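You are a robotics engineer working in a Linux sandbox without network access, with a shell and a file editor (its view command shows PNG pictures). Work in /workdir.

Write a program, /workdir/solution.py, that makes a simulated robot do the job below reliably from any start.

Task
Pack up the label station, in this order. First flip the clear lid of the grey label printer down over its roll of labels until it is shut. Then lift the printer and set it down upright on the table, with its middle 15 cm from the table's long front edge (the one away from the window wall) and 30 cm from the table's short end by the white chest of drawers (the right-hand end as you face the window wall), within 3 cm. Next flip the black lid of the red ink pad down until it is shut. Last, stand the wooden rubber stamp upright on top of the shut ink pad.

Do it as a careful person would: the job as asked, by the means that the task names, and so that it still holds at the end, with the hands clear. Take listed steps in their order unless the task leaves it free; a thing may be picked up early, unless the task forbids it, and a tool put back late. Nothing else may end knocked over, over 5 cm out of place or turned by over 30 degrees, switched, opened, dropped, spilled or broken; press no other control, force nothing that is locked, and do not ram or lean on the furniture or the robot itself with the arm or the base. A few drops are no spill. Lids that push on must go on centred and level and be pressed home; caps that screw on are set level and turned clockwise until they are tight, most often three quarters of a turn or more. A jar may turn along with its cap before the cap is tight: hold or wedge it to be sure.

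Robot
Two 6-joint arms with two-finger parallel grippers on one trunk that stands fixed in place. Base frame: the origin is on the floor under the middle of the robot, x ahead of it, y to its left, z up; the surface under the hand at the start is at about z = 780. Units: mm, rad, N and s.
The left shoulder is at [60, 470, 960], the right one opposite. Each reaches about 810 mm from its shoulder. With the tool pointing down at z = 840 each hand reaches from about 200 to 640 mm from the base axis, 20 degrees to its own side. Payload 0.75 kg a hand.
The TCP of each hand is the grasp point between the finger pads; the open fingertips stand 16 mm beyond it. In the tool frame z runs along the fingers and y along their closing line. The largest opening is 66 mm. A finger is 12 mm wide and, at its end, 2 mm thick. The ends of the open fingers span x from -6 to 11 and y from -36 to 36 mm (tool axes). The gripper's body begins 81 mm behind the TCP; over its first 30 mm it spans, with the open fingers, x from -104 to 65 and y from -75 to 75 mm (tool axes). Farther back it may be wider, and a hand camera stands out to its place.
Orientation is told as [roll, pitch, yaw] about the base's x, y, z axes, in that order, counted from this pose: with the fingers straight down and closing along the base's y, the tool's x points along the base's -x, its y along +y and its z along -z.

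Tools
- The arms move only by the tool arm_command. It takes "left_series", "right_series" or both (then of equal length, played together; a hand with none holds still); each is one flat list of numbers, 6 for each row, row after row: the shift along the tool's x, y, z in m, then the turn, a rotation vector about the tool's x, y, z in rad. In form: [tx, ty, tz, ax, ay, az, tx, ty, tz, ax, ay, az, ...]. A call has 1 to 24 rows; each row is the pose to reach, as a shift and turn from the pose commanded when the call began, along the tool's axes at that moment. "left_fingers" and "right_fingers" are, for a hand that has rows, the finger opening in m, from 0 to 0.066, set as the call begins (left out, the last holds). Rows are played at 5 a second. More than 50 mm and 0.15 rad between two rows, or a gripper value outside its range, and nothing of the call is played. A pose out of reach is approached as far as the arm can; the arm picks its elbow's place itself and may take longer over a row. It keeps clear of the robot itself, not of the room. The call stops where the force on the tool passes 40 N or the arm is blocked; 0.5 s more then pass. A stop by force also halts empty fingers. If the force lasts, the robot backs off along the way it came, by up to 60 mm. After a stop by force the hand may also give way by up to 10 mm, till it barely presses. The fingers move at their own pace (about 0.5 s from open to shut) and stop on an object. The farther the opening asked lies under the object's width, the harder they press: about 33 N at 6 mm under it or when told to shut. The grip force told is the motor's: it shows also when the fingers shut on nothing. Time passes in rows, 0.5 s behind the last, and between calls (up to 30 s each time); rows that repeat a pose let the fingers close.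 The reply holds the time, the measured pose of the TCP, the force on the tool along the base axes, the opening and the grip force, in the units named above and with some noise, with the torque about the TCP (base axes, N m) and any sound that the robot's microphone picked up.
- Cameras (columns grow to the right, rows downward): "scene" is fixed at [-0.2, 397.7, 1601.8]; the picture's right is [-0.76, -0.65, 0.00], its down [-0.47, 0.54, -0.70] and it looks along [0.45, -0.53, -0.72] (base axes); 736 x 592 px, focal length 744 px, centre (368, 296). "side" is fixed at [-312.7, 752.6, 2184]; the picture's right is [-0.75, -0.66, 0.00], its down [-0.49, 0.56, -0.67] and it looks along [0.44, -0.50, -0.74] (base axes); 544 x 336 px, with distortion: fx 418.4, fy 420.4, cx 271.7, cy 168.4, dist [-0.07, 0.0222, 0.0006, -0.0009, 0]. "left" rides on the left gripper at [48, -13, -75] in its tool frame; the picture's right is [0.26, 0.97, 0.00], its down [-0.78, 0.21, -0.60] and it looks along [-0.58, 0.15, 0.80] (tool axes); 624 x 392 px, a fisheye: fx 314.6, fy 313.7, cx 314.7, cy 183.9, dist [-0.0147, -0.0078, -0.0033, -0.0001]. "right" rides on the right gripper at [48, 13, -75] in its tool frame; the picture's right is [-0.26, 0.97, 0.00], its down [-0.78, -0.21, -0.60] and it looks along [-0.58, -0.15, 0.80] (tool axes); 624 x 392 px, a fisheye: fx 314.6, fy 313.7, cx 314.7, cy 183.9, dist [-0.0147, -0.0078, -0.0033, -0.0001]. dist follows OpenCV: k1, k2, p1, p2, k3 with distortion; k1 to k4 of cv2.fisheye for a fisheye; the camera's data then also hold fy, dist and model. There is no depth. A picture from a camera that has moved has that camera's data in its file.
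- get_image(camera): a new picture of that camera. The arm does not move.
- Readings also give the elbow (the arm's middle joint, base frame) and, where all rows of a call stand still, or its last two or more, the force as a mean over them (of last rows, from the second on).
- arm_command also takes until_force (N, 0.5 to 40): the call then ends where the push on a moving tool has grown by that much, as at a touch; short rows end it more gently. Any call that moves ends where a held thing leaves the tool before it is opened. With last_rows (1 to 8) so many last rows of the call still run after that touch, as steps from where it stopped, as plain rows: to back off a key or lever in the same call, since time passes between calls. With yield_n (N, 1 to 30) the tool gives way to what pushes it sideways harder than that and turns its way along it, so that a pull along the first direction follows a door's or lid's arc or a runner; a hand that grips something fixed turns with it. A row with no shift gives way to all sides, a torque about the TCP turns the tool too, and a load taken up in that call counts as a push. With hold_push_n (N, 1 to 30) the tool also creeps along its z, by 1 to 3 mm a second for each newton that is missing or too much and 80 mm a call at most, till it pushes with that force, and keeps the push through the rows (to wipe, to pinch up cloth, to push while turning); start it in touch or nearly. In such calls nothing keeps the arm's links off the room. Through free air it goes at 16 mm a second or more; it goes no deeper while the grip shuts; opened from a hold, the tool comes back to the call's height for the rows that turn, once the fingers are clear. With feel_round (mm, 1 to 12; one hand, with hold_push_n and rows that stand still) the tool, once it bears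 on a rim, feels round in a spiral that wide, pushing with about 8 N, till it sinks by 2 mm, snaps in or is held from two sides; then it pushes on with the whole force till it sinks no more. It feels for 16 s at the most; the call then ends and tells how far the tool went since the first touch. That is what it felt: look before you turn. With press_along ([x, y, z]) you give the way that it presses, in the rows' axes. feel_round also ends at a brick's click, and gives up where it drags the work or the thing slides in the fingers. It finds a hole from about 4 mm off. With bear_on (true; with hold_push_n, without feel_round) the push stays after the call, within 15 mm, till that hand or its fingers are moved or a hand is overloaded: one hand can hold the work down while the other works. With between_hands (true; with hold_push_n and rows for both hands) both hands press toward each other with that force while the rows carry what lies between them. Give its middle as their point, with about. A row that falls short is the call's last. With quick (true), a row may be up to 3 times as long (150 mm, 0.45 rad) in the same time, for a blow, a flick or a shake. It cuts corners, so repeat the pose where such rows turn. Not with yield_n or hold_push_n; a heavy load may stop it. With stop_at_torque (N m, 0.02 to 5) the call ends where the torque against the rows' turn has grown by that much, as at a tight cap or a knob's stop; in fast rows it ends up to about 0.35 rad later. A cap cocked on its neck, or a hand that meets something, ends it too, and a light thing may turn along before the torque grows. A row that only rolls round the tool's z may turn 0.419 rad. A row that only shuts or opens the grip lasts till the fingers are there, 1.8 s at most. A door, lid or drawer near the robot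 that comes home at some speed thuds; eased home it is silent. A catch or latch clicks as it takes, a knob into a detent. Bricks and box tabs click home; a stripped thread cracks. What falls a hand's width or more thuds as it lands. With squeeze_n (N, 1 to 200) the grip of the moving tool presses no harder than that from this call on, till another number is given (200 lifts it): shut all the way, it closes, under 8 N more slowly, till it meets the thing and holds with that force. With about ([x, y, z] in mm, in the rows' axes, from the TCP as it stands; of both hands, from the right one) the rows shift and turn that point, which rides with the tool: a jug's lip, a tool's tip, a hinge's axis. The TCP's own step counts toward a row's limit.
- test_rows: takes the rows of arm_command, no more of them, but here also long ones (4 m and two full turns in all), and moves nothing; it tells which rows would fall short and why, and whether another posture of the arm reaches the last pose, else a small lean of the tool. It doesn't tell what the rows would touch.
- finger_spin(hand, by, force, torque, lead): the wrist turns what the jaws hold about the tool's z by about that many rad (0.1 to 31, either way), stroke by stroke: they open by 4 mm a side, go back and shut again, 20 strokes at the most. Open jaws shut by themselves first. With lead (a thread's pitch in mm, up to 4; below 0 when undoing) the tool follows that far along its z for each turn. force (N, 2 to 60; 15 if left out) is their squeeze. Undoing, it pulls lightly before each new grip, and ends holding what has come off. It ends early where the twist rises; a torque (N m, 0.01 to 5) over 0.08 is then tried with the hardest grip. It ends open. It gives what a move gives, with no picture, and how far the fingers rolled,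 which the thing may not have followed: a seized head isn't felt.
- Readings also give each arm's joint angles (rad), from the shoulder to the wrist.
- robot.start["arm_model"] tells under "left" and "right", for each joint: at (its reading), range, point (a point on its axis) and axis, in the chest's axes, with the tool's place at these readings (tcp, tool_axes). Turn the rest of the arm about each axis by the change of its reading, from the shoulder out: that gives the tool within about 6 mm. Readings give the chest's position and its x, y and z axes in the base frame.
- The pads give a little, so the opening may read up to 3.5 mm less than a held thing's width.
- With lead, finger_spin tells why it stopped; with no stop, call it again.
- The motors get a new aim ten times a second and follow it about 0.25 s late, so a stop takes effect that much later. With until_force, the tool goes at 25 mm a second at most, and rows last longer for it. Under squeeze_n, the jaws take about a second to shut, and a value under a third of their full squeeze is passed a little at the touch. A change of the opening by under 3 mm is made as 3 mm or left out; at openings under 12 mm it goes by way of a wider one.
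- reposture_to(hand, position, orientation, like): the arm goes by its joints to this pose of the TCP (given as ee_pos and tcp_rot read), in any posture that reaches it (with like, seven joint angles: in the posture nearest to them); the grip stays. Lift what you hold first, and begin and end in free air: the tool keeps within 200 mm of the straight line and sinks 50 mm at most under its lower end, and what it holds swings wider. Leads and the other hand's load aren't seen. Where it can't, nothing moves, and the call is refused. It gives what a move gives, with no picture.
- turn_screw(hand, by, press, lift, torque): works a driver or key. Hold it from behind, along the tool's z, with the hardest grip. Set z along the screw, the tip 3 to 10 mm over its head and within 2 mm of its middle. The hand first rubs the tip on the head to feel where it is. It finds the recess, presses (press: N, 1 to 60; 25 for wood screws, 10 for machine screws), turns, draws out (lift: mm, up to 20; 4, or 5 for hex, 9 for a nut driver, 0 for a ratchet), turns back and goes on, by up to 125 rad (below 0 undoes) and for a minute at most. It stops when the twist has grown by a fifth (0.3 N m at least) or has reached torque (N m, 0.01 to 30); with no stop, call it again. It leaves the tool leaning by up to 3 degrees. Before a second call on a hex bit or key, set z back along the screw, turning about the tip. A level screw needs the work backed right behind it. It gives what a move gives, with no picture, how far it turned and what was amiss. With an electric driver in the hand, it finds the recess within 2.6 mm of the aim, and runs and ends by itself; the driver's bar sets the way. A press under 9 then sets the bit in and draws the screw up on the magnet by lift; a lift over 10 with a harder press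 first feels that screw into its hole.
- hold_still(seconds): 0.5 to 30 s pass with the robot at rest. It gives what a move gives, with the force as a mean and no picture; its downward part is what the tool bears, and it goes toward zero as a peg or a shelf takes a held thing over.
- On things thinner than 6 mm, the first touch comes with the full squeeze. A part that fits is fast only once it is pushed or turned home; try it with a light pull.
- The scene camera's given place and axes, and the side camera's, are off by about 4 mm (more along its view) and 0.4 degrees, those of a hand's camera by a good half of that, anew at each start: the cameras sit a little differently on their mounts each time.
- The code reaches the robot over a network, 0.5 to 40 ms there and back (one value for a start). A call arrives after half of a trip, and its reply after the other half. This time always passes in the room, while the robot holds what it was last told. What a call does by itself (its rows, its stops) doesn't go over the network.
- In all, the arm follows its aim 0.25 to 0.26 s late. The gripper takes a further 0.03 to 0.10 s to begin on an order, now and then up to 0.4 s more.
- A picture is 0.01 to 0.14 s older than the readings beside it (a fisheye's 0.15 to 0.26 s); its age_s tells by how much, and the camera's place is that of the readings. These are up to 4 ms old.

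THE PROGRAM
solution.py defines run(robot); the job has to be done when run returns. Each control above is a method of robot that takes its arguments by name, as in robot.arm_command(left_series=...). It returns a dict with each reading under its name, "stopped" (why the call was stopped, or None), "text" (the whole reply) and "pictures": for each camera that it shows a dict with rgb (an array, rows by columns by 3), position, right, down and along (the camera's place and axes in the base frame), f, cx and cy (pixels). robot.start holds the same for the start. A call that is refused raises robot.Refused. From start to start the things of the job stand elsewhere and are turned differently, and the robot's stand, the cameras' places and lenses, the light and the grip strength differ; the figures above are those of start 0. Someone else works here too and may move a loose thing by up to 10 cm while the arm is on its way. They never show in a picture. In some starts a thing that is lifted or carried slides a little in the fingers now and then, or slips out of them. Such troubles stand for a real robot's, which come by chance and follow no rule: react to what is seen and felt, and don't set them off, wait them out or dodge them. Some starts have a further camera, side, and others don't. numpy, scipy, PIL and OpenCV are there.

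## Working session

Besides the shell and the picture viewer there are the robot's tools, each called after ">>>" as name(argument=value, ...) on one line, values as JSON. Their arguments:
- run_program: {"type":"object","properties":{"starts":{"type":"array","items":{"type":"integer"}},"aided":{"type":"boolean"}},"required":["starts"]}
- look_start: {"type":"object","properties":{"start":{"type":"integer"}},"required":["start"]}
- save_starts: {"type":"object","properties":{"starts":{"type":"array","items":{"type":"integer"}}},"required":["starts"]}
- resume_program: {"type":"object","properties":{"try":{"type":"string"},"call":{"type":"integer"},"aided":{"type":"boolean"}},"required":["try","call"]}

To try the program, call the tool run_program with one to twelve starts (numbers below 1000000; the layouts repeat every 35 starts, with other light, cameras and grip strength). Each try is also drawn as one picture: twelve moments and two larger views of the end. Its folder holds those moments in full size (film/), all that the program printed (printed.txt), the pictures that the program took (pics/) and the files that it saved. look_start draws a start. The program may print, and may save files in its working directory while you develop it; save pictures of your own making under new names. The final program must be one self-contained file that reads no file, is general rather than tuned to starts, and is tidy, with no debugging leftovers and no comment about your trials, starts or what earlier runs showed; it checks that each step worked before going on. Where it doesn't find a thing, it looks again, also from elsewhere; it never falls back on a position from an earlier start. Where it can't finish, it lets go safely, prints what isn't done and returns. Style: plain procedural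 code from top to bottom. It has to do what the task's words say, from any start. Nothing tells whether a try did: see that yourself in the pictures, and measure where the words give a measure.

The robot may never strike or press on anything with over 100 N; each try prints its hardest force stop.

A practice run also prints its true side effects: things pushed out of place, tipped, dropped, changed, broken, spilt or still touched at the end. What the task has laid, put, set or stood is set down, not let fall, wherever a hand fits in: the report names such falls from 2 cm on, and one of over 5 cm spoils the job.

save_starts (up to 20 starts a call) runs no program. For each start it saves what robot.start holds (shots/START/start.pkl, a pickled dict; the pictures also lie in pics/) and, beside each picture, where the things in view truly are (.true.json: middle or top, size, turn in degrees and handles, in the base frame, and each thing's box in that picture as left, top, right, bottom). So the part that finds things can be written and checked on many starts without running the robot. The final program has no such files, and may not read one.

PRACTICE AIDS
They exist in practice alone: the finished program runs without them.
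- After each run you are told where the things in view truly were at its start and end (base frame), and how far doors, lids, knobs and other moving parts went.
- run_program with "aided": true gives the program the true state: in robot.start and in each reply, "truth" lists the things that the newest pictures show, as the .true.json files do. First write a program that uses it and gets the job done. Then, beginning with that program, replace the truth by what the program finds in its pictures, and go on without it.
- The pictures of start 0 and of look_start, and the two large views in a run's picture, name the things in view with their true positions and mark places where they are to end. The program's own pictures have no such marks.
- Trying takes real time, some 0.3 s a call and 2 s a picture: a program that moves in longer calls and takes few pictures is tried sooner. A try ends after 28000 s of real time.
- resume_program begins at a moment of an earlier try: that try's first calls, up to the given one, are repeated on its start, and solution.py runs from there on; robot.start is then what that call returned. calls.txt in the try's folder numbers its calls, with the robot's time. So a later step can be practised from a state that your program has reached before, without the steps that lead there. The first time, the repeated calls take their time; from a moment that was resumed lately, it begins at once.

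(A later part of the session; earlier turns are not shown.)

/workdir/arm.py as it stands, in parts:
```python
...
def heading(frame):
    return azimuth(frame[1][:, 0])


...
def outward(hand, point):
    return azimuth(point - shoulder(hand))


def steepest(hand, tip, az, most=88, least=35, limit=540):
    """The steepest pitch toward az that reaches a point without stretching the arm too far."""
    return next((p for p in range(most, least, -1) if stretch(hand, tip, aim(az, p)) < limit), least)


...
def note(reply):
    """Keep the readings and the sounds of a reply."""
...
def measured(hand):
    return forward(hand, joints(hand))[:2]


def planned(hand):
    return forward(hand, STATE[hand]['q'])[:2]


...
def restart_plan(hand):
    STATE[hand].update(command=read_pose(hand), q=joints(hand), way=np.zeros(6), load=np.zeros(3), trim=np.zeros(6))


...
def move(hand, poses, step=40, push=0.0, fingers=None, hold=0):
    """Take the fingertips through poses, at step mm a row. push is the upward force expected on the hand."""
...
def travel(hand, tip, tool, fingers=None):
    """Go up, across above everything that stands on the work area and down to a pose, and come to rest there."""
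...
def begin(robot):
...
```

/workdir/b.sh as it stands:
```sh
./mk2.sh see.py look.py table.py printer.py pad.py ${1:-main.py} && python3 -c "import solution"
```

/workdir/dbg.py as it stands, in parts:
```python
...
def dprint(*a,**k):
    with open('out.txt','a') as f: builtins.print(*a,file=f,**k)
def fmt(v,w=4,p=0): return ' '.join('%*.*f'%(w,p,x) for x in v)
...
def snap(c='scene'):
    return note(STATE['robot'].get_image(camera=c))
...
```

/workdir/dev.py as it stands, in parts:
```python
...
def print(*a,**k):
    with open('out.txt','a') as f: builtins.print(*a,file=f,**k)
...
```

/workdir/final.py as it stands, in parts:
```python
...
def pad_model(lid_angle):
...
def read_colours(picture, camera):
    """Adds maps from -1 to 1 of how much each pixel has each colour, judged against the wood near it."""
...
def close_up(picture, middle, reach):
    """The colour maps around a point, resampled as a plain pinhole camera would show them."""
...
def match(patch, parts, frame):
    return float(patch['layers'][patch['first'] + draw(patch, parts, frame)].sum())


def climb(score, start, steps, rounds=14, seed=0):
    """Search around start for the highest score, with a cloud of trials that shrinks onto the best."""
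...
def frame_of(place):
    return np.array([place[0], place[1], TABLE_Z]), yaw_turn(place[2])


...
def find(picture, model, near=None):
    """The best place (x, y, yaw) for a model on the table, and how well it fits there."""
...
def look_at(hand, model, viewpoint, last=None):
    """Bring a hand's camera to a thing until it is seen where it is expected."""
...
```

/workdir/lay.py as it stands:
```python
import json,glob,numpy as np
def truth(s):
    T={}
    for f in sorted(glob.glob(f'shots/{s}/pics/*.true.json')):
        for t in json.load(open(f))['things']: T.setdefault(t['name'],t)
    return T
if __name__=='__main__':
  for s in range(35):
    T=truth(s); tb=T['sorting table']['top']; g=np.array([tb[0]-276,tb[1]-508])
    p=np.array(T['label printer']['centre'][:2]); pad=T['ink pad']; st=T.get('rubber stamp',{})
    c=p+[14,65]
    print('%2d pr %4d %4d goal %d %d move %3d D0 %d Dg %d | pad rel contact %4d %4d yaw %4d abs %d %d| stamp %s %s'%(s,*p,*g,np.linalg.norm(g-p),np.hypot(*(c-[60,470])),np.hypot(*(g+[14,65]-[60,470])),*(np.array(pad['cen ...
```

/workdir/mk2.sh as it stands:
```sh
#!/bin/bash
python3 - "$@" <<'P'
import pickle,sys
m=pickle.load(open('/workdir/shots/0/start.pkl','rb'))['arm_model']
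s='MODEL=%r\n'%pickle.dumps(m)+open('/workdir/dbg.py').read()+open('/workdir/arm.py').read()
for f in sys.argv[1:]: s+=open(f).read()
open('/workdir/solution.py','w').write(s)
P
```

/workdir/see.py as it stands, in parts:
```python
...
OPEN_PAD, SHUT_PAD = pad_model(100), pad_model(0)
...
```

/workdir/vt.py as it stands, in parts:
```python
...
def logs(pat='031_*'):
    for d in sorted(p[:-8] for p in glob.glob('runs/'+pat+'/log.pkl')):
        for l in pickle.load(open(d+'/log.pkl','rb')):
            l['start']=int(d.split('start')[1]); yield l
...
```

```bash
cd /workdir; cat > m_p.py <<'EOF'
def show(tag):
    T={t['name']:t for t in snap('scene').get('truth',[])}
    p,l=T.get('ink pad'),T.get('ink pad lid')
    dprint(tag,'tip',fmt(measured('left')[0]),'pad',p and (fmt(p['centre']),p['yaw'],p['tilt']),'lid',l and (fmt(l['centre']),l['now']),'F',fmt(STATE['reading']['left_ft_force']))
def run(robot):
    robot.start.setdefault('pictures',{})
    begin(robot)
    STATE['left']['zero']=np.radians([0.1,-0.2,-0.1,-1.3,1.0,-0.7]); restart_plan('left')
    frame=frame_of((375,176,62))
    show('start')
    tool=planned('left')[1]
    for y,z in ((86,100),(86,85),(86,62),(70,62),(55,62),(42,62),(30,62),(15,58),(0,48),(-10,35)):
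        move('left',[(at(frame,0,y,z),tool)],step=10)
        show('%d %d'%(y,z))
EOF
./b.sh m_p.py
```

```text
(no output)
```

>>> resume_program(try="047_start3530", call=43, aided=true)

```text
start 3530: the program ran to its end; ended at 84 s after 21 calls; force stops 0; side effects: none; picture: runs/049_start3530/film.png
truly, at the start (base frame, mm): printer lid middle [533.0, -219.0, 890.0], turned to 105.0 degrees (shut 0.0, open 105.0); label printer middle [385.0, -219.0, 820.0], turned -90.0 degrees; sorting table top [656.0, 258.0, 780.0], turned -90.0 degrees; ink pad lid middle [333.0, 202.0, 822.0], turned to 100.3 degrees (shut 0.0, open 178.0); rubber stamp middle [303.0, 350.0, 819.0], turned -145.0 degrees; ink pad middle [375.0, 179.0, 787.0], turned 62.0 degrees; printer power switch middle [336.0, -179.0, 859.0], turned to -12.0 degrees (shut -12.0, open 12.0); mailing bag middle [615.0, 241.0, 793.0], turned -164.0 degrees; label roll middle [429.0, -219.0, 828.0], turned 0.0 degrees
truly, at the end (base frame, mm): printer lid middle [427.0, -253.0, 868.0], turned to -0.0 degrees (shut 0.0, open 105.0); label printer middle [372.0, -253.0, 820.0], turned -90.0 degrees; sorting table top [656.0, 258.0, 780.0], turned -90.0 degrees; ink pad lid middle [358.0, 133.0, 813.0], turned to 34.8 degrees (shut 0.0, open 178.0); rubber stamp middle [303.0, 350.0, 819.0], turned -145.0 degrees; ink pad middle [366.0, 126.0, 787.0], turned 50.0 degrees; printer lid latch middle [359.0, -298.0, 864.0], slid to -0.0 (shut 0.0, open 6.0); mailing bag middle [615.0, 241.0, 793.0], turned -164.0 degrees; print key middle [324.0, -293.0, 858.0], slid to -0.0 (shut 0.0, open 3.0); printer power switch middle [323.0, -213.0, 859.0], turned to -12.0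 degrees (shut -12.0, open 12.0); label roll middle [433.0, -253.0, 828.0], turned 180.0 degrees; parcel scale tare button middle [605.0, -101.0, 809.0], slid to -0.0 (shut 0.0, open 2.0); parcel scale middle [720.0, -20.0, 794.0], turned -90.0 degrees; mailing bag middle [647.0, 475.0, 795.0], turned -70.0 degrees; delivery card middle [580.0, -260.0, 780.0], turned -90.0 degrees
truly, parts that move: printer lid turns from 0 (shut) to 105 (open) degrees: 105 at the start, -0 to 105 on the way, -0 at the end; ink pad lid turns from 0 (shut) to 178 (open) degrees: 100.3 at the start, 34.8 to 110.1 on the way, 34.8 at the end; printer power switch turns from -12 (shut) to 12 (open) degrees: -12 at the start, -12 to -12 on the way, -12 at the end; print key slides from 0 (shut) to 3 (open) mm: -0 at the start, -0 to -0 on the way, -0 at the end; printer lid latch slides from 0 (shut) to 6 (open) mm: -0 at the start, -0 to 2.9 on the way, -0 at the end; parcel scale tare button slides from 0 (shut) to 2 (open) mm: -0 at the start, -0 to -0 on the way, -0 at the end; clear key slides from 0 (shut) to 3 (open) mm: -0 at the start, -0 to -0 on the way, -0 at the end
```

```bash
cd /workdir; cat runs/049_start3530/out.txt
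```

```text
start tip  301  219  899 pad (' 375  179  787', 62.0, 0) lid (' 333  202  822', 100.3) F    9   -9   -3
86 100 tip  301  214  892 pad (' 375  179  787', 62.0, 0) lid (' 333  202  822', 100.3) F    1   -1    7
86 85 tip  301  213  877 pad (' 375  179  787', 62.0, 0) lid (' 333  202  822', 100.3) F    2   -1    6
86 62 tip  301  213  854 pad (' 372  163  787', 58.0, 0) lid (' 328  190  821', 105.6) F    2   -1    7
70 62 tip  314  206  853 pad (' 365  125  787', 50.0, 0) lid (' 324  160  820', 110.1) F  -10   10   -0
55 62 tip  328  199  855 pad (' 365  125  787', 50.0, 0) lid (' 324  160  820', 110.1) F  -10    9   -1
42 62 tip  339  192  856 pad (' 365  125  787', 50.0, 0) lid (' 328  157  822', 101.0) F  -10   11   -1
30 62 tip  350  186  855 pad (' 365  125  787', 50.0, 0) lid (' 333  153  824', 90.4) F  -12   10   -1
15 58 tip  363  177  853 pad (' 365  125  787', 50.0, 0) lid (' 339  147  824', 77.1) F  -12   10    1
0 48 tip  375  172  842 pad (' 366  126  787', 50.0, 0) lid (' 347  141  822', 60.9) F  -11   10    2
-10 35 tip  386  167  831 pad (' 366  126  787', 50.0, 0) lid (' 357  133  814', 36.3) F  -11    9    3
```

```bash
cd /workdir; grep -n "pad\|pushed" runs/047_start3507/out.txt | cut -c1-120; cat > m_p.py <<'EOF'
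def show(tag):
    T={t['name']:t for t in snap('scene').get('truth',[])}
    p,l=T.get('ink pad'),T.get('ink pad lid')
    dprint(tag,STATE['reading']['time'],'tip',fmt(measured('left')[0]),'pad',p and (fmt(p['centre']),p['yaw'],p['tilt']),'lid',l and (fmt(l['centre']),l['now']),'F',fmt(STATE['reading']['left_ft_force']))
def run(robot):
    robot.start.setdefault('pictures',{})
    begin(robot)
    STATE['left']['zero']=np.radians([0.1,-0.2,-0.1,-1.3,1.0,-0.7]); restart_plan('left')
    frame=frame_of((375,176,62))
    tool=planned('left')[1]
    move('left',[(at(frame,0,86,62),tool),(at(frame,0,68,62),tool)],step=10)
    show('down')
    for k in range(5):
        note(robot.hold_still(seconds=0.5))
        show('wait')
EOF
./b.sh m_p.py
```

```text
23:  t 66 scene pad     q0.90 at  446   40  780 yaw    9 lean 0.0
25:  t 70 left  pad     q0.27 at  384   24  772 yaw   62 lean 2.3 zero  0.0  0.0  0.0  0.0  0.0  0.0
26:  t 70 side  pad     q0.72 at  382   10  780 yaw   65 lean 0.0
28:  t 73 left  pad     q0.90 at  388   21  774 yaw   62 lean 2.1 zero  0.0  0.0  0.0  0.0  0.0  0.0
30:pushed t 79 tip   -3  -14   48 d540 e  2  -4  13 F-13  18  -0 lag -1 -10   3 w0.0 g19 
32:  sight left ink pad none -1.00
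34:  t 85 left  pad     q0.89 at  387   15  783 yaw   64 lean 0.9 zero -0.3 -0.3 -0.2  0.9 -0.9  2.2
44:END ['stand the stamp on the ink pad']
```

>>> resume_program(try="047_start3530", call=43, aided=true)

```text
start 3530: the program ran to its end; ended at 81 s after 12 calls; force stops 0; side effects: none; picture: runs/050_start3530/film.png
truly, at the start (base frame, mm): printer lid middle [533.0, -219.0, 890.0], turned to 105.0 degrees (shut 0.0, open 105.0); label printer middle [385.0, -219.0, 820.0], turned -90.0 degrees; sorting table top [656.0, 258.0, 780.0], turned -90.0 degrees; ink pad lid middle [333.0, 202.0, 822.0], turned to 100.3 degrees (shut 0.0, open 178.0); rubber stamp middle [303.0, 350.0, 819.0], turned -145.0 degrees; ink pad middle [375.0, 179.0, 787.0], turned 62.0 degrees; printer power switch middle [336.0, -179.0, 859.0], turned to -12.0 degrees (shut -12.0, open 12.0); mailing bag middle [615.0, 241.0, 793.0], turned -164.0 degrees; label roll middle [429.0, -219.0, 828.0], turned 0.0 degrees
truly, at the end (base frame, mm): printer lid middle [427.0, -253.0, 868.0], turned to -0.0 degrees (shut 0.0, open 105.0); label printer middle [372.0, -253.0, 820.0], turned -90.0 degrees; sorting table top [656.0, 258.0, 780.0], turned -90.0 degrees; ink pad lid middle [324.0, 160.0, 820.0], turned to 110.1 degrees (shut 0.0, open 178.0); rubber stamp middle [303.0, 350.0, 819.0], turned -145.0 degrees; ink pad middle [365.0, 125.0, 787.0], turned 50.0 degrees; printer lid latch middle [359.0, -298.0, 864.0], slid to -0.0 (shut 0.0, open 6.0); print key middle [324.0, -293.0, 858.0], slid to -0.0 (shut 0.0, open 3.0); printer power switch middle [323.0, -213.0, 859.0], turned to -12.0 degrees (shut -12.0, open 12.0); mailing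 bag middle [615.0, 241.0, 793.0], turned -164.0 degrees; label roll middle [433.0, -253.0, 828.0], turned 180.0 degrees; delivery card middle [580.0, -260.0, 780.0], turned -90.0 degrees; parcel scale tare button middle [605.0, -101.0, 809.0], slid to -0.0 (shut 0.0, open 2.0); mailing bag middle [647.0, 475.0, 795.0], turned -70.0 degrees
truly, parts that move: printer lid turns from 0 (shut) to 105 (open) degrees: 105 at the start, -0 to 105 on the way, -0 at the end; ink pad lid turns from 0 (shut) to 178 (open) degrees: 100.3 at the start, 100.3 to 110.1 on the way, 110.1 at the end; printer power switch turns from -12 (shut) to 12 (open) degrees: -12 at the start, -12 to -12 on the way, -12 at the end; printer lid latch slides from 0 (shut) to 6 (open) mm: -0 at the start, -0 to -0 on the way, -0 at the end; print key slides from 0 (shut) to 3 (open) mm: -0 at the start, -0 to -0 on the way, -0 at the end; parcel scale tare button slides from 0 (shut) to 2 (open) mm: -0 at the start, -0 to -0 on the way, -0 at the end
```

```bash
cd /workdir; cat runs/050_start3530/out.txt
```

```text
down 75.6 tip  316  204  854 pad (' 365  125  787', 50.0, 0) lid (' 324  160  820', 110.1) F  -11   10    0
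wait 76.7 tip  317  204  854 pad (' 365  125  787', 50.0, 0) lid (' 324  160  820', 110.1) F  -10   10    0
wait 77.8 tip  317  203  854 pad (' 365  125  787', 50.0, 0) lid (' 324  160  820', 110.1) F   -9    8    0
wait 78.9 tip  317  204  854 pad (' 365  125  787', 50.0, 0) lid (' 324  160  820', 110.1) F   -8    7    1
wait 80.0 tip  318  203  854 pad (' 365  125  787', 50.0, 0) lid (' 324  160  820', 110.1) F   -7    7    1
wait 81.1 tip  318  203  854 pad (' 365  125  787', 50.0, 0) lid (' 324  160  820', 110.1) F   -7    7    2
```

```bash
cd /workdir; python3 -c "
from lay import truth
t=truth(3507%35)
print({k:(v['centre'],v.get('yaw')) for k,v in t.items() if 'pad' in k})"; cat > m_p.py <<'EOF'
def show(tag):
    T={t['name']:t for t in snap('scene').get('truth',[])}
    p,l=T.get('ink pad'),T.get('ink pad lid')
    dprint(tag,STATE['reading']['time'],'tip',fmt(measured('left')[0]),'pad',p and (fmt(p['centre']),p['yaw'],p['tilt']),'lid',l and (fmt(l['centre']),l['now']),'F',fmt(STATE['reading']['left_ft_force']))
def run(robot):
    robot.start.setdefault('pictures',{})
    begin(robot)
    STATE['left']['zero']=np.radians([0.1,-0.2,-0.1,-1.3,1.0,-0.7]); restart_plan('left')
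    frame=frame_of((375,176,62))
    tool=planned('left')[1]
    move('left',[(at(frame,0,y,z),tool) for y,z in ((86, 62), (30, 62), (15, 58), (0, 48), (-10, 35))],step=10)
    show('down')
    snap('left'); snap('side')
    for k in range(1):
        note(robot.hold_still(seconds=0.5))
        show('wait')
EOF
./b.sh m_p.py
```

```text
{'ink pad lid': ([337.0, 33.0, 822.0], None), 'ink pad': ([381.0, 13.0, 787.0], 65.0)}
```

>>> resume_program(try="047_start3530", call=43, aided=true)

```text
start 3530: the program ran to its end; ended at 79 s after 6 calls; force stops 0; side effects: none; picture: runs/051_start3530/film.png
truly, at the start (base frame, mm): printer lid middle [533.0, -219.0, 890.0], turned to 105.0 degrees (shut 0.0, open 105.0); label printer middle [385.0, -219.0, 820.0], turned -90.0 degrees; sorting table top [656.0, 258.0, 780.0], turned -90.0 degrees; ink pad lid middle [333.0, 202.0, 822.0], turned to 100.3 degrees (shut 0.0, open 178.0); rubber stamp middle [303.0, 350.0, 819.0], turned -145.0 degrees; ink pad middle [375.0, 179.0, 787.0], turned 62.0 degrees; printer power switch middle [336.0, -179.0, 859.0], turned to -12.0 degrees (shut -12.0, open 12.0); mailing bag middle [615.0, 241.0, 793.0], turned -164.0 degrees; label roll middle [429.0, -219.0, 828.0], turned 0.0 degrees
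truly, at the end (base frame, mm): printer lid middle [427.0, -253.0, 868.0], turned to -0.0 degrees (shut 0.0, open 105.0); label printer middle [372.0, -253.0, 820.0], turned -90.0 degrees; sorting table top [656.0, 258.0, 780.0], turned -90.0 degrees; ink pad lid middle [365.0, 126.0, 794.0], turned to -0.0 degrees (shut 0.0, open 178.0); rubber stamp middle [303.0, 350.0, 819.0], turned -145.0 degrees; ink pad middle [366.0, 126.0, 787.0], turned 49.0 degrees; printer lid latch middle [359.0, -298.0, 864.0], slid to -0.0 (shut 0.0, open 6.0); mailing bag middle [615.0, 241.0, 793.0], turned -164.0 degrees; print key middle [324.0, -293.0, 858.0], slid to -0.0 (shut 0.0, open 3.0); printer power switch middle [323.0, -213.0, 859.0], turned to -12.0 degrees (shut -12.0, open 12.0); label roll middle [433.0, -253.0, 828.0], turned 180.0 degrees; parcel scale tare button middle [605.0, -101.0, 809.0], slid to -0.0 (shut 0.0, open 2.0); parcel scale middle [720.0, -20.0, 794.0], turned -90.0 degrees; mailing bag middle [647.0, 475.0, 795.0], turned -70.0 degrees; delivery card middle [580.0, -260.0, 780.0], turned -90.0 degrees
truly, parts that move: printer lid turns from 0 (shut) to 105 (open) degrees: 105 at the start, -0 to 105 on the way, -0 at the end; ink pad lid turns from 0 (shut) to 178 (open) degrees: 100.3 at the start, -0 to 100.3 on the way, -0 at the end; printer power switch turns from -12 (shut) to 12 (open) degrees: -12 at the start, -12 to -12 on the way, -12 at the end; printer lid latch slides from 0 (shut) to 6 (open) mm: -0 at the start, -0 to -0 on the way, -0 at the end; print key slides from 0 (shut) to 3 (open) mm: -0 at the start, -0 to -0 on the way, -0 at the end; parcel scale tare button slides from 0 (shut) to 2 (open) mm: -0 at the start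, -0 to -0 on the way, -0 at the end
```

```bash
cd /workdir; cat runs/051_start3530/out.txt
```

```text
down 77.6 tip  385  166  828 pad (' 366  126  787', 49.0, 0) lid (' 360  131  810', 28.2) F  -12   10    3
  >> ['heard: thud']
wait 78.8 tip  386  165  829 pad (' 366  126  787', 49.0, 0) lid (' 365  126  794', -0.0) F  -11    9    3
```

```bash
cd /workdir; cat lay.py; ls runs/047_start3507/pics | grep scene; cat runs/047_start3507/out.txt | sed -n 20,46p | cut -c1-130; cat mont.py
```

```text
import json,glob,numpy as np
def truth(s):
    T={}
    for f in sorted(glob.glob(f'shots/{s}/pics/*.true.json')):
        for t in json.load(open(f))['things']: T.setdefault(t['name'],t)
    return T
if __name__=='__main__':
  for s in range(35):
    T=truth(s); tb=T['sorting table']['top']; g=np.array([tb[0]-276,tb[1]-508])
    p=np.array(T['label printer']['centre'][:2]); pad=T['ink pad']; st=T.get('rubber stamp',{})
    c=p+[14,65]
    print('%2d pr %4d %4d goal %d %d move %3d D0 %d Dg %d | pad rel contact %4d %4d yaw %4d abs %d %d| stamp %s %s'%(s,*p,*g,np.linalg.norm(g-p),np.hypot(*(c-[60,470])),np.hypot(*(g+[14,65]-[60,470])),*(np.array(pad['centre'][:2])-c),pad['yaw'],*pad['centre'][:2],st.get('centre',[0,0])[:2],st.get('yaw')))
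000_scene.json
000_scene.png
002_scene.json
002_scene.png
049_scene.json
049_scene.png
065_scene.json
065_scene.png
  mount right  2.7  1.7 -5.9 0.46
  t 63 right printer q0.76 at  378 -299  780 yaw   -1 lean 0.9 zero  0.2 -0.1 -0.1 -2.0 -0.3 -2.3
placed   -3    1    0
  t 66 scene pad     q0.90 at  446   40  780 yaw    9 lean 0.0
  mount left  0.5 -2.6  2.1 0.45
  t 70 left  pad     q0.27 at  384   24  772 yaw   62 lean 2.3 zero  0.0  0.0  0.0  0.0  0.0  0.0
  t 70 side  pad     q0.72 at  382   10  780 yaw   65 lean 0.0
  mount left  0.1 -1.7  1.8 0.49
  t 73 left  pad     q0.90 at  388   21  774 yaw   62 lean 2.1 zero  0.0  0.0  0.0  0.0  0.0  0.0
  >> ['heard: thud']
pushed t 79 tip   -3  -14   48 d540 e  2  -4  13 F-13  18  -0 lag -1 -10   3 w0.0 g19 
  mount left  0.6 -2.1  2.0 0.48
  sight left ink pad none -1.00
  mount left  0.8 -2.0  2.2 0.48
  t 85 left  pad     q0.89 at  387   15  783 yaw   64 lean 0.9 zero -0.3 -0.3 -0.2  0.9 -0.9  2.2
  t 85 scene stamp   q0.95 at  345  369  780 yaw  -77 lean 0.0
  mount left  1.1 -2.2  2.4 0.50
  t 88 left  stamp   q0.96 at  351  361  777 yaw  -78 lean 0.5 zero -0.3 -0.2 -0.1  1.1 -0.8  2.2
pitch 81
knob   t 99 tip    4   -1   48 d294 e -1   0  -2 F -8   2   2 lag -0  -3   4 w28.1 g25 
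held    1   -1    1 0.42
set    t113 tip    4   -4   64 d541 e  1   1   3 F  7  -9  10 lag -3 -11 -13 w28.1 g26 
  mount left  0.7 -1.8  2.6 0.48
  t118 left  stamp   q0.85 at  389   13  779 yaw -113 lean 0.4 zero -0.4 -0.2 -0.2  1.3 -0.9  2.5
END ['stand the stamp on the ink pad']
import pickle,sys
import numpy as np, cv2
def mont(ims,cols,scale=1.0,labels=None):
    h=max(i.shape[0] for i in ims); w=max(i.shape[1] for i in ims)
    rows=(len(ims)+cols-1)//cols
    M=np.zeros((rows*h,cols*w,3),np.uint8)
    for k,i in enumerate(ims):
        r,c=divmod(k,cols)
        i=i.copy()
        if labels: cv2.putText(i,str(labels[k]),(5,22),0,0.7,(255,255,0),2)
        M[r*h:r*h+i.shape[0],c*w:c*w+i.shape[1]]=i
    if scale!=1: M=cv2.resize(M,None,fx=scale,fy=scale,interpolation=cv2.INTER_AREA)
    return M
def save(n,M): cv2.imwrite(n,M[...,::-1])
if __name__=='__main__':
    cam=sys.argv[1]; ss=[int(a) for a in sys.argv[3:]]
    ims=[pickle.load(open(f'shots/{s}/start.pkl','rb'))['pictures'][cam]['rgb'] for s in ss]
    save(sys.argv[2],mont(ims,3,1.0,ss))
```

View /workdir/runs/047_start3507/film.png

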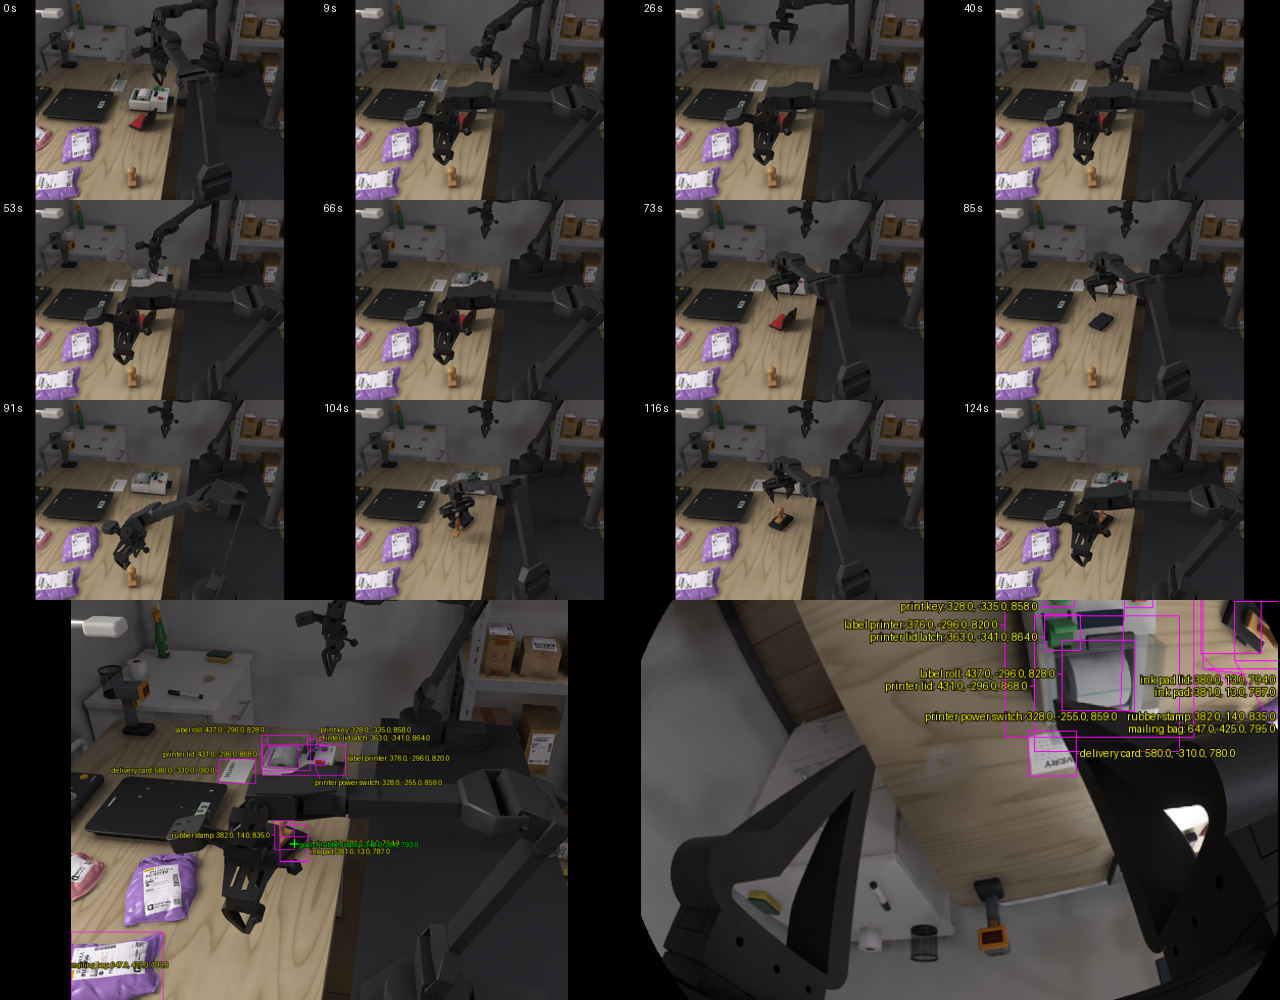

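```bash
cd /workdir; cat > m_p.py <<'EOF'
def show(tag):
    T={t['name']:t for t in snap('scene').get('truth',[])}
    p,l=T.get('ink pad'),T.get('ink pad lid')
    dprint(tag,STATE['reading']['time'],'tip',fmt(measured('left')[0]),'pad',p and (fmt(p['centre']),p['yaw'],p['tilt']),'lid',l and (fmt(l['centre']),l['now']),'F',fmt(STATE['reading']['left_ft_force']))
def run(robot):
    robot.start.setdefault('pictures',{})
    robot.start['pictures'].update(scene=0,side=0)
    begin(robot)
    frame = look_at('left', OPEN_PAD, pad_view, None)
    dprint('frame',frame[0],heading(frame))
    path = [at(frame, 0, y, z) for y, z in ((86, 115), (86, 62), (30, 62), (15, 58), (0, 48), (-10, 35))]
    az = outward('left', frame[0])
    tool = aim(az, min(steepest('left', point, az) for point in path))
    travel('left', path[0], tool, fingers=0)
    move('left', [(point, tool) for point in path[1:]], step=10)
    show('down')
    snap('left'); snap('side')
    for k in range(1):
        note(robot.hold_still(seconds=0.5))
        show('wait')
EOF
./b.sh m_p.py
```

```text
(no output)
```

>>> resume_program(try="047_start3530", call=39, aided=true)

```text
start 3530: the program ran to its end; ended at 79 s after 10 calls; force stops 0; side effects: ink pad was pushed out of place; ink pad lid is still touched; picture: runs/052_start3530/film.png
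truly, at the start (base frame, mm): printer lid middle [533.0, -219.0, 890.0], turned to 105.0 degrees (shut 0.0, open 105.0); label printer middle [385.0, -219.0, 820.0], turned -90.0 degrees; sorting table top [656.0, 258.0, 780.0], turned -90.0 degrees; ink pad lid middle [333.0, 202.0, 822.0], turned to 100.3 degrees (shut 0.0, open 178.0); rubber stamp middle [303.0, 350.0, 819.0], turned -145.0 degrees; ink pad middle [375.0, 179.0, 787.0], turned 62.0 degrees; printer power switch middle [336.0, -179.0, 859.0], turned to -12.0 degrees (shut -12.0, open 12.0); mailing bag middle [615.0, 241.0, 793.0], turned -164.0 degrees; label roll middle [429.0, -219.0, 828.0], turned 0.0 degrees
truly, at the end (base frame, mm): printer lid middle [427.0, -253.0, 868.0], turned to -0.0 degrees (shut 0.0, open 105.0); label printer middle [372.0, -253.0, 820.0], turned -90.0 degrees; sorting table top [656.0, 258.0, 780.0], turned -90.0 degrees; ink pad lid middle [369.0, 128.0, 802.0], turned to 148.5 degrees (shut 0.0, open 178.0); rubber stamp middle [303.0, 350.0, 819.0], turned -145.0 degrees; ink pad middle [389.0, 62.0, 787.0], turned 17.0 degrees; mailing bag middle [615.0, 241.0, 793.0], turned -164.0 degrees; printer lid latch middle [359.0, -298.0, 864.0], slid to -0.0 (shut 0.0, open 6.0); print key middle [324.0, -293.0, 858.0], slid to -0.0 (shut 0.0, open 3.0); printer power switch middle [323.0, -213.0, 859.0], turned to -12.0 degrees (shut -12.0, open 12.0); label roll middle [433.0, -253.0, 828.0], turned 180.0 degrees; parcel scale tare button middle [605.0, -101.0, 809.0], slid to -0.0 (shut 0.0, open 2.0); parcel scale middle [720.0, -20.0, 794.0], turned -90.0 degrees; mailing bag middle [647.0, 475.0, 795.0], turned -70.0 degrees; delivery card middle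 [580.0, -260.0, 780.0], turned -90.0 degrees
truly, parts that move: printer lid turns from 0 (shut) to 105 (open) degrees: 105 at the start, -0 to 105 on the way, -0 at the end; ink pad lid turns from 0 (shut) to 178 (open) degrees: 100.3 at the start, 100.3 to 148.5 on the way, 148.5 at the end; printer power switch turns from -12 (shut) to 12 (open) degrees: -12 at the start, -12 to -12 on the way, -12 at the end; print key slides from 0 (shut) to 3 (open) mm: -0 at the start, -0 to -0 on the way, -0 at the end; printer lid latch slides from 0 (shut) to 6 (open) mm: -0 at the start, -0 to 2.9 on the way, -0 at the end; parcel scale tare button slides from 0 (shut) to 2 (open) mm: -0 at the start, -0 to -0 on the way, -0 at the end; clear key slides from 0 (shut) to 3 (open) mm: -0 at the start, -0 to -0 on the way, -0 at the end
```

```bash
cd /workdir; cat runs/052_start3530/out.txt
```

```text
  t 67 scene pad     q0.79 at  373  182  780 yaw   62 lean 0.0 | true  375  179 yaw 62 tilt 0
  mount left  0.8  3.4  0.8 0.49
  t 71 left  pad     q0.77 at  375  170  778 yaw   63 lean 2.5 | true  375  179 yaw 62 tilt 0 zero  0.0  0.0  0.0  0.0  0.0  0.0
frame [374.2 180.5 780. ] 62.19298051316624
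down 77.5 tip  387  176  819 pad (' 389   62  787', 18.0, 0) lid (' 368  127  805', 143.6) F  -12   10    3
wait 78.7 tip  389  175  819 pad (' 389   62  787', 17.0, 0) lid (' 369  128  802', 148.5) F   -5    6    5
```

```bash
cd /workdir; sed -i 's/((86, 115), (86, 62), (30, 62), (15, 58), (0, 48), (-10, 35))/((86, 115), (86, 62), (75,62))/' m_p.py; ./b.sh m_p.py
```

```text
(no output)
```

>>> resume_program(try="047_start3530", call=39, aided=true)

```text
start 3530: the program ran to its end; ended at 77 s after 10 calls; force stops 0; side effects: none; picture: runs/053_start3530/film.png
truly, at the start (base frame, mm): printer lid middle [533.0, -219.0, 890.0], turned to 105.0 degrees (shut 0.0, open 105.0); label printer middle [385.0, -219.0, 820.0], turned -90.0 degrees; sorting table top [656.0, 258.0, 780.0], turned -90.0 degrees; ink pad lid middle [333.0, 202.0, 822.0], turned to 100.3 degrees (shut 0.0, open 178.0); rubber stamp middle [303.0, 350.0, 819.0], turned -145.0 degrees; ink pad middle [375.0, 179.0, 787.0], turned 62.0 degrees; printer power switch middle [336.0, -179.0, 859.0], turned to -12.0 degrees (shut -12.0, open 12.0); mailing bag middle [615.0, 241.0, 793.0], turned -164.0 degrees; label roll middle [429.0, -219.0, 828.0], turned 0.0 degrees
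truly, at the end (base frame, mm): printer lid middle [427.0, -253.0, 868.0], turned to -0.0 degrees (shut 0.0, open 105.0); label printer middle [372.0, -253.0, 820.0], turned -90.0 degrees; sorting table top [656.0, 258.0, 780.0], turned -90.0 degrees; ink pad lid middle [324.0, 160.0, 820.0], turned to 110.1 degrees (shut 0.0, open 178.0); rubber stamp middle [303.0, 350.0, 819.0], turned -145.0 degrees; ink pad middle [365.0, 125.0, 787.0], turned 50.0 degrees; printer lid latch middle [359.0, -298.0, 864.0], slid to -0.0 (shut 0.0, open 6.0); print key middle [324.0, -293.0, 858.0], slid to -0.0 (shut 0.0, open 3.0); printer power switch middle [323.0, -213.0, 859.0], turned to -12.0 degrees (shut -12.0, open 12.0); mailing bag middle [615.0, 241.0, 793.0], turned -164.0 degrees; label roll middle [433.0, -253.0, 828.0], turned 180.0 degrees; delivery card middle [580.0, -260.0, 780.0], turned -90.0 degrees; parcel scale tare button middle [605.0, -101.0, 809.0], slid to -0.0 (shut 0.0, open 2.0); mailing bag middle [647.0, 475.0, 795.0], turned -70.0 degrees
truly, parts that move: printer lid turns from 0 (shut) to 105 (open) degrees: 105 at the start, -0 to 105 on the way, -0 at the end; ink pad lid turns from 0 (shut) to 178 (open) degrees: 100.3 at the start, 100.3 to 110.1 on the way, 110.1 at the end; printer power switch turns from -12 (shut) to 12 (open) degrees: -12 at the start, -12 to -12 on the way, -12 at the end; printer lid latch slides from 0 (shut) to 6 (open) mm: -0 at the start, -0 to -0 on the way, -0 at the end; print key slides from 0 (shut) to 3 (open) mm: -0 at the start, -0 to -0 on the way, -0 at the end; parcel scale tare button slides from 0 (shut) to 2 (open) mm: -0 at the start, -0 to -0 on the way, -0 at the end
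```

```bash
cd /workdir; cat runs/053_start3530/out.txt
```

```text
  t 67 scene pad     q0.79 at  373  181  780 yaw   62 lean 0.0 | true  375  179 yaw 62 tilt 0
  mount left  0.7  3.9  0.7 0.48
  t 71 left  pad     q0.76 at  375  171  778 yaw   63 lean 2.5 | true  375  179 yaw 62 tilt 0 zero  0.0  0.0  0.0  0.0  0.0  0.0
frame [375.4 180.7 780. ] 61.68452040367736
down 75.8 tip  312  215  845 pad (' 365  125  787', 50.0, 0) lid (' 324  160  820', 110.1) F  -10    9    0
wait 76.9 tip  313  215  846 pad (' 365  125  787', 50.0, 0) lid (' 324  160  820', 110.1) F  -10    9    0
```

```bash
cd /workdir; cat > t15.py <<'EOF'
exec(open('vt.py').read())
import sys
ANG=(0,40,70,100,125,150,178)
PADS={a:pad_model(a) for a in ANG}
def fit_lid(picture, place):
    patch = close_up(picture, frame_of(place)[0], 150)
    return {a:climb(lambda p: match(patch, m['parts'], frame_of(p)), place, (8, 8, 5), 9) for a,m in PADS.items()}
for pat in sys.argv[1:]:
  for l in logs(pat):
    if not l['tag'].startswith('ink pad') or l['hand']!='left': continue
    p=read_colours(l['pic'],'left')
    m=OPEN_PAD if 'red' in l['tag'] else SHUT_PAD
    t=time.time(); place,q=find(p,m); t1=time.time()
    f=fit_lid(p,place); t2=time.time()
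    best=max(f,key=lambda a:f[a][1])
    print(l['start'],l['tag'][8:],'best',best,fmt([f[a][1]/f[best][1] for a in ANG],5,2),fmt(f[best][0]),'%.1f %.1f'%(t1-t,t2-t1))
EOF
python3 t15.py '047_*' '046_*' 2>&1 | tail -70
```

```text
3507 red best 100  0.00  0.00  0.82  1.00  1.00  1.00  1.00  381   26   61 0.1 0.2
3507 red best 100  0.15  0.12  0.54  1.00  0.90  0.93  0.95  386   22   62 0.1 0.2
3507 black best 0  1.00  0.86  0.65 -0.15 -0.16  0.20  0.28  388   14   64 0.2 0.2
3511 red best 100  0.27  0.42  0.71  1.00  0.86  0.89  0.95  296  108 -147 0.1 0.2
3511 black best 0  1.00  0.86  0.69 -0.09 -0.16  0.19  0.21  297  117   33 0.2 0.2
3516 red best 100  0.44  0.39  0.67  1.00  0.89  0.91  0.86  464  161 -122 0.1 0.2
3516 black best 0  1.00  0.80  0.68 -0.10 -0.19  0.20  0.31  451  155   59 0.2 0.2
3520 red best 100  0.01  0.08  0.37  1.00  0.30  0.16  0.27  480  177   98 0.1 0.2
3520 red best 100 -0.00  0.00  0.38  1.00  0.62  0.66  0.74  478  180   99 0.2 0.2
3520 black best 0  1.00  0.85  0.60 -0.21 -0.14  0.19  0.31  474  181   98 0.2 0.2
3521 red best 100  0.01 -0.09  0.85  1.00  0.34  0.23  0.42  388   55  -13 0.2 0.2
3521 red best 100 -0.08 -0.13  0.44  1.00  0.46  0.33  0.44  386   28   -7 0.2 0.2
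3521 black best 0  1.00  0.88  0.53 -0.25 -0.12  0.27  0.37  381   24   -7 0.2 0.2
3522 red best 100  0.03  0.05  0.37  1.00  0.71  0.79  0.81  368   67   31 0.1 0.2
3522 black best 0  1.00  0.83  0.63 -0.14 -0.19  0.20  0.31  372   72   37 0.2 0.2
3525 red best 100  0.36  0.51  0.58  1.00  0.79  0.75  0.81  390   78  164 0.1 0.2
3525 black best 0  1.00  0.89  0.43 -0.54 -0.17  0.19  0.25  385   62  -14 0.2 0.2
3526 red best 100  0.40  0.46  0.63  1.00  0.90  0.88  0.90  374  110  174 0.1 0.2
3526 black best 0  1.00  0.88  0.52 -0.27 -0.14  0.30  0.36  371  102   -5 0.2 0.2
3528 red best 100  0.06  0.06  0.37  1.00  0.83  0.89  0.92  508  125   96 0.2 0.2
3528 black best 0  1.00  0.86  0.60 -0.22 -0.16  0.16  0.28  507  111   98 0.2 0.2
3529 red best 100  0.29  0.58  0.61  1.00  0.73  0.71  0.78  449  163  167 0.1 0.2
3529 red best 100  0.31  0.49  0.55  1.00  0.78  0.75  0.78  471  169  166 0.2 0.2
3529 black best 0  1.00  0.71  0.11 -0.18 -0.17 -0.05 -0.01  473  173  165 0.2 0.2
3530 red best 100  0.00 -0.50  0.16  1.00  0.67  0.70  0.72  373  171   63 0.2 0.2
3530 red best 178  0.86  0.70  0.69  0.40  0.27  0.75  1.00  391   60   20 0.1 0.2
3530 red best 178  0.75  0.69  0.57  0.43  0.41  0.76  1.00  409  -10   21 0.1 0.2
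3530 red best 178  0.49  0.47  0.49  0.60  0.84  0.95  1.00  406   -9   21 0.2 0.2
3530 red best 178  0.43  0.38  0.52  0.65  0.87  0.95  1.00  389   30   19 0.2 0.2
3530 red best 178  0.46  0.37  0.53  0.64  0.88  0.96  1.00  375   58   19 0.1 0.2
3530 red best 150  0.07  0.10  0.62  0.92  0.98  1.00  0.99  358   80   21 0.1 0.2
3530 red best 150  0.21  0.22  0.53  0.83  0.96  1.00  1.00  355   78   21 0.1 0.2
3530 red best 150  0.44  0.38  0.57  0.68  0.90  1.00  1.00  353   90   23 0.1 0.2
3530 red best 150  0.51  0.43  0.59  0.62  0.87  1.00  0.99  345  111   23 0.1 0.2
3530 red best 150  0.43  0.38  0.57  0.65  0.87  1.00  0.98  349  107   23 0.1 0.2
3530 red best 150  0.25  0.29  0.61  0.83  0.94  1.00  1.00  335  123   21 0.1 0.2
3530 red best 150  0.52  0.44  0.64  0.60  0.87  1.00  0.98  330  132   24 0.1 0.2
3530 red best 150  0.52  0.44  0.61  0.58  0.87  1.00  0.97  334  127   24 0.1 0.2
3532 red best 100 -0.18 -0.14  0.46  1.00  0.41  0.28  0.37  450  118    9 0.1 0.2
3532 black best 0  1.00  0.86  0.57 -0.17 -0.13  0.30  0.40  441  114   12 0.2 0.2
2003 red best 100  0.47  0.43  0.63  1.00  0.86  0.86  0.94  436  216 -131 0.1 0.2
2003 black best 0  1.00  0.82  0.65 -0.14 -0.18  0.21  0.31  437  216   51 0.2 0.2
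2004 red best 100  0.06  0.08  0.39  1.00  0.49  0.58  0.62  481   67    8 0.2 0.2
2004 black best 0  1.00  0.89  0.61 -0.25 -0.24  0.15  0.23  481   60    7 0.2 0.2
2005 red best 100  0.44  0.47  0.64  1.00  0.89  0.89  0.96  385  173 -164 0.1 0.2
2005 red best 100  0.42  0.46  0.67  1.00  0.87  0.88  0.94  401  165 -159 0.1 0.2
2005 black best 0  1.00  0.90  0.62 -0.14 -0.12  0.28  0.38  400  162   20 0.2 0.2
2007 red best 100 -0.85 -1.00 -0.50  1.00  0.08  0.19  0.23  385  189   59 0.1 0.2
2007 red best 100  0.00  0.00  0.39  1.00  0.76  0.78  0.79  388  204   63 0.1 0.2
2007 black best 0  1.00  0.82  0.69 -0.07 -0.17  0.21  0.32  389  205   62 0.2 0.2
2008 red best 100  0.39  0.45  0.63  1.00  0.86  0.87  0.97  407   74 -152 0.1 0.2
2008 black best 0  1.00  0.85  0.68 -0.13 -0.16  0.23  0.29  404   68   30 0.2 0.2
2009 red best 100  0.42  0.41  0.65  1.00  0.87  0.87  0.88  429   97 -120 0.1 0.2
2009 black best 0  1.00  0.81  0.66 -0.11 -0.17  0.20  0.30  433   97   59 0.2 0.2
2010 red best 100  0.00  0.07  0.41  1.00  0.73  0.76  0.84  339  144   26 0.1 0.2
2010 black best 0  1.00  0.86  0.60 -0.14 -0.16  0.25  0.32  339  150   21 0.2 0.2
2012 red best 100  0.17  0.47  0.65  1.00  0.64  0.53  0.62  396   95  -37 0.1 0.2
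2012 black best 0  1.00  0.77  0.21 -0.27 -0.17  0.00  0.06  394   83  140 0.2 0.2
2013 red best 100  0.42  0.47  0.56  1.00  0.83  0.81  0.91  368   76  -88 0.1 0.2
2013 red best 100  0.42  0.43  0.59  1.00  0.87  0.87  0.92  374   87  -89 0.1 0.2
2013 black best 0  1.00  0.88  0.55 -0.36 -0.15  0.14  0.21  378   87   91 0.2 0.2
2014 red best 100  0.41  0.46  0.68  1.00  0.91  0.91  0.94  446   99 -104 0.1 0.2
2014 red best 100  0.42  0.41  0.63  1.00  0.88  0.89  0.92  429   89 -101 0.2 0.2
2014 black best 0  1.00  0.85  0.64 -0.19 -0.18  0.19  0.24  427   88   79 0.2 0.2
```

```bash
cd /workdir; cp see.py look.py pad.py old/ 2>/dev/null; grep -h "lean" runs/04[5-7]_*/out.txt | grep -v "scene\|side" | awk '{for(i=1;i<=NF;i++) if($i=="lean") print $(i+1)}' | sort -n | awk '{a[NR]=$1} END{print NR, a[int(NR*0.5)], a[int(NR*0.9)], a[int(NR*0.95)]; for(i=NR-22;i<=NR;i++) printf "%s ", a[i]}'; echo; grep "lean" runs/04[5-7]_*/out.txt | grep -v "scene\|side\|3530" | awk '{for(i=1;i<=NF;i++) if($i=="lean" && $(i+1)>5) print}' | cut -c1-140; cat printer.py
```

```text
338 1.2 3.4 4.6
3.9 4.0 4.1 4.2 4.5 4.6 4.6 4.7 4.7 5.1 5.5 6.6 6.8 7.2 7.8 8.4 11.3 21.3 21.7 23.2 23.5 25.5 26.8 
runs/045_start1017/out.txt:  t  8 right printer q0.85 at  385  -78  774 yaw   -5 lean 7.8 | true  411  -88 yaw 0 tilt 0 zero  0.0  0.0  0.0 
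runs/047_start3511/out.txt:  t  6 right printer q0.85 at  295  -14  778 yaw   -4 lean 5.1 zero  0.0  0.0  0.0  0.0  0.0  0.0
runs/047_start3521/out.txt:  t 71 left  pad     q0.82 at  390   57  772 yaw  -12 lean 7.2 zero  0.0  0.0  0.0  0.0  0.0  0.0


# ---------------------------------------------------------------- the printer
# Its frame has x running from the label tray to the hinge of the lid.

LID_HINGE = np.array([110.0, 0.0, 63.0])
PRINTER_WEIGHT = 8.5
TAB_PITCH = 79
LIFT = 42.0
MOST_ROLL = 21


def printer_view(frame, x, y, z, az=0):
    tip, az = at(frame, x, y, z), heading(frame) + az
    return tip, aim(az, steepest('right', tip, az, 84, 55, 548))


def sweep_pose(frame, x, y, z):
    """The fingers reach in from the printer's right, at an offset from the hinge."""
    tip, az = at(frame, *(LID_HINGE + [x, y, z])), heading(frame) + 68
    return tip, aim(az, steepest('right', tip, az, 42, 15, 535))


def flip_printer_lid(frame):
    """Sweep the lid forward from behind and press on it; tells if the latch was heard to take."""
    on_lid = lambda z: (at(frame, *(LID_HINGE + [-88, -35, z])), frame[1] @ aim(55, 52))
    arc = [sweep_pose(frame, 40 * np.sin(a) - 84 * np.cos(a), -42, 40 * np.cos(a) + 84 * np.sin(a) + 5)
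           for a in np.radians([100, 85, 70, 55, 40, 25, 10])]
    behind = [sweep_pose(frame, *p) for p in ((-20, -140, 115), (92, -115, 72), (92, -42, 72))]
    STATE['heard'] = ''
    if move('right', behind, fingers=0) or move('right', arc + [on_lid(52)], step=15):
        return False
    for z, push in ((42, 0), (38, 0), (36, 3), (36, 6), (36, 9), (36, 12), (36, 15)):
        if move('right', [on_lid(z)], step=6, push=push) or 'click' in STATE['heard']:
            break
    r1('click%d' % push, 'right', frame)  # DEV
    move('right', [on_lid(70)])
    return 'click' in STATE['heard']


def look_and_flip(frame):
    """Find the printer and flip its lid; returns its frame and whether the latch was heard."""
    STATE['clear height'] = 220
    frame = look_at('right', PRINTER, lambda f: printer_view(f, -60, 0, 175), frame)
    frame = look_at('right', PRINTER, lambda f: printer_view(f, -65, -55, 165, 55), frame)
    latched = flip_printer_lid(frame)
    if latched:
        STATE['clear height'] = 150
    return frame, latched


def shut_printer_lid():
    frame = None
    for _ in range(3):
        frame, latched = look_and_flip(frame)
        if latched:
            return frame
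    raise Unfinished("the printer's lid does not latch")


def tab_pose(frame, x, z):
    return at(frame, x, 1, z), frame[1] @ aim(0, TAB_PITCH)


def holds_tab():
    return 45 < opening('right') < 52


def pinch_tab(frame):
    """The printer is wider than the gripper opens; only the tab of its latched lid fits between the fingers.
    They narrow on the way down to keep off the latch beside it."""
    settle('right', tab_pose(frame, -2, 106), 10, fingers=58)
    if move('right', [tab_pose(frame, -2, 91)], 4, hold=1):
        return False
    r1('down', 'right', frame)  # DEV
    set_fingers('right', 52)
    move('right', [tab_pose(frame, -1.5, 85)], 2, hold=1)
    set_fingers('right', 0)
    r1('shut', 'right', frame)  # DEV
    return holds_tab()


def holding_pose(frame, shift, roll):
    """The hand's pose when the pinched printer is shifted and tipped about its left bottom edge."""
    edge, R = at(frame, 0, 65, 0), turn(-np.radians(roll) * frame[1][:, 0])
    tip, tool = tab_pose(frame, -1.5, 85)
    return edge + shift + R @ (tip - edge), R @ tool


def held_at(frame):
    """The shift and the roll of the pinched printer."""
    tip, tool = planned('right')
    roll = -np.degrees(np.arcsin(tool[2, 1]))
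    return tip - holding_pose(frame, 0 * UP, roll)[0], roll


def least_roll(frame, shift, shoulder_angle):
    """How far the printer must tip to be shifted without the shoulder rising above an angle."""
    low, high = 0, 45
    for _ in range(12):
        roll = (low + high) / 2
        if inverse('right', *holding_pose(frame, shift, roll), STATE['right']['q'])[1] < shoulder_angle:
            low = roll
        else:
            high = roll
    return low


def carry_printer(frame, goal):
    """Lift the pinched printer, take it toward the goal and set it down.
    Far out the shoulder can hold this load but not raise it. There it stays put while the elbow lifts and
    the wrist swings the printer inward, maybe only a part of the way; it lands on an edge and is eased flat.
    Returns where the printer should then be, and whether it was held all the way."""
    far = apart(frame[0], shoulder('right')) > 465
    shoulder_angle = STATE['right']['q'][1] if far else -np.inf
    roll = lambda shift: least_roll(frame, shift, shoulder_angle)

    def shift_to(shift, step, push=-PRINTER_WEIGHT):
        here = held_at(frame)[0]
        stages = np.linspace(here, shift, 2 + int(np.linalg.norm(shift - here) / 8))[1:]
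        return move('right', [holding_pose(frame, s, roll(s)) for s in stages], step, push)

    way = next(w for w in np.linspace(goal - frame[0], 0 * UP, 21) if roll(w) < MOST_ROLL)
    dprint('hop r %.0f way %s of %s roll %.0f' % (apart(frame[0], shoulder('right')), fmt(way), fmt(goal - frame[0]), roll(way)))  # DEV
    STATE['right']['way'][1] = 0
    stopped = shift_to(4 * UP, 1.5) or shift_to(LIFT * UP, 4) or shift_to(way + (LIFT - roll(way)) * UP, 8)
    r1('leg', 'right', frame, True)  # DEV
    if stopped:
        way = held_at(frame)[0] * LEVEL
    if holds_tab():
        shift_to(way + 6 * UP, 4)
    if holds_tab():
        shift_to(way - 2 * UP, 1.5, 0)
    if holds_tab():
        rolls = np.r_[np.arange(held_at(frame)[1], 0, -1.5), 0]
        move('right', [holding_pose(frame, way - 2 * UP, r) for r in rolls], 4)
    r1('leg', 'right', frame, True)  # DEV
    return (frame[0] + way, frame[1]), holds_tab() and not stopped


def let_go_of_tab():
    set_fingers('right', 58)
    tip, tool = planned('right')
    move('right', [(at_height(tip, 118), tool)], 8)


def move_printer(frame):
    goal = find_printer_goal()
    set_down = False
    for attempt in range(10):
        frame = look_at('right', PRINTER, lambda f: tab_pose(f, -22, 125), frame)
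        if set_down and apart(frame[0], goal) < 10 + attempt // 2:
            dprint('placed', fmt(frame[0] - goal))  # DEV
            return
        pinched = pinch_tab(frame)
        if pinched:
            frame, set_down = carry_printer(frame, goal)
        let_go_of_tab()
        if not pinched:
            frame, _ = look_and_flip(frame)
    raise Unfinished('the printer does not get to its place')
```

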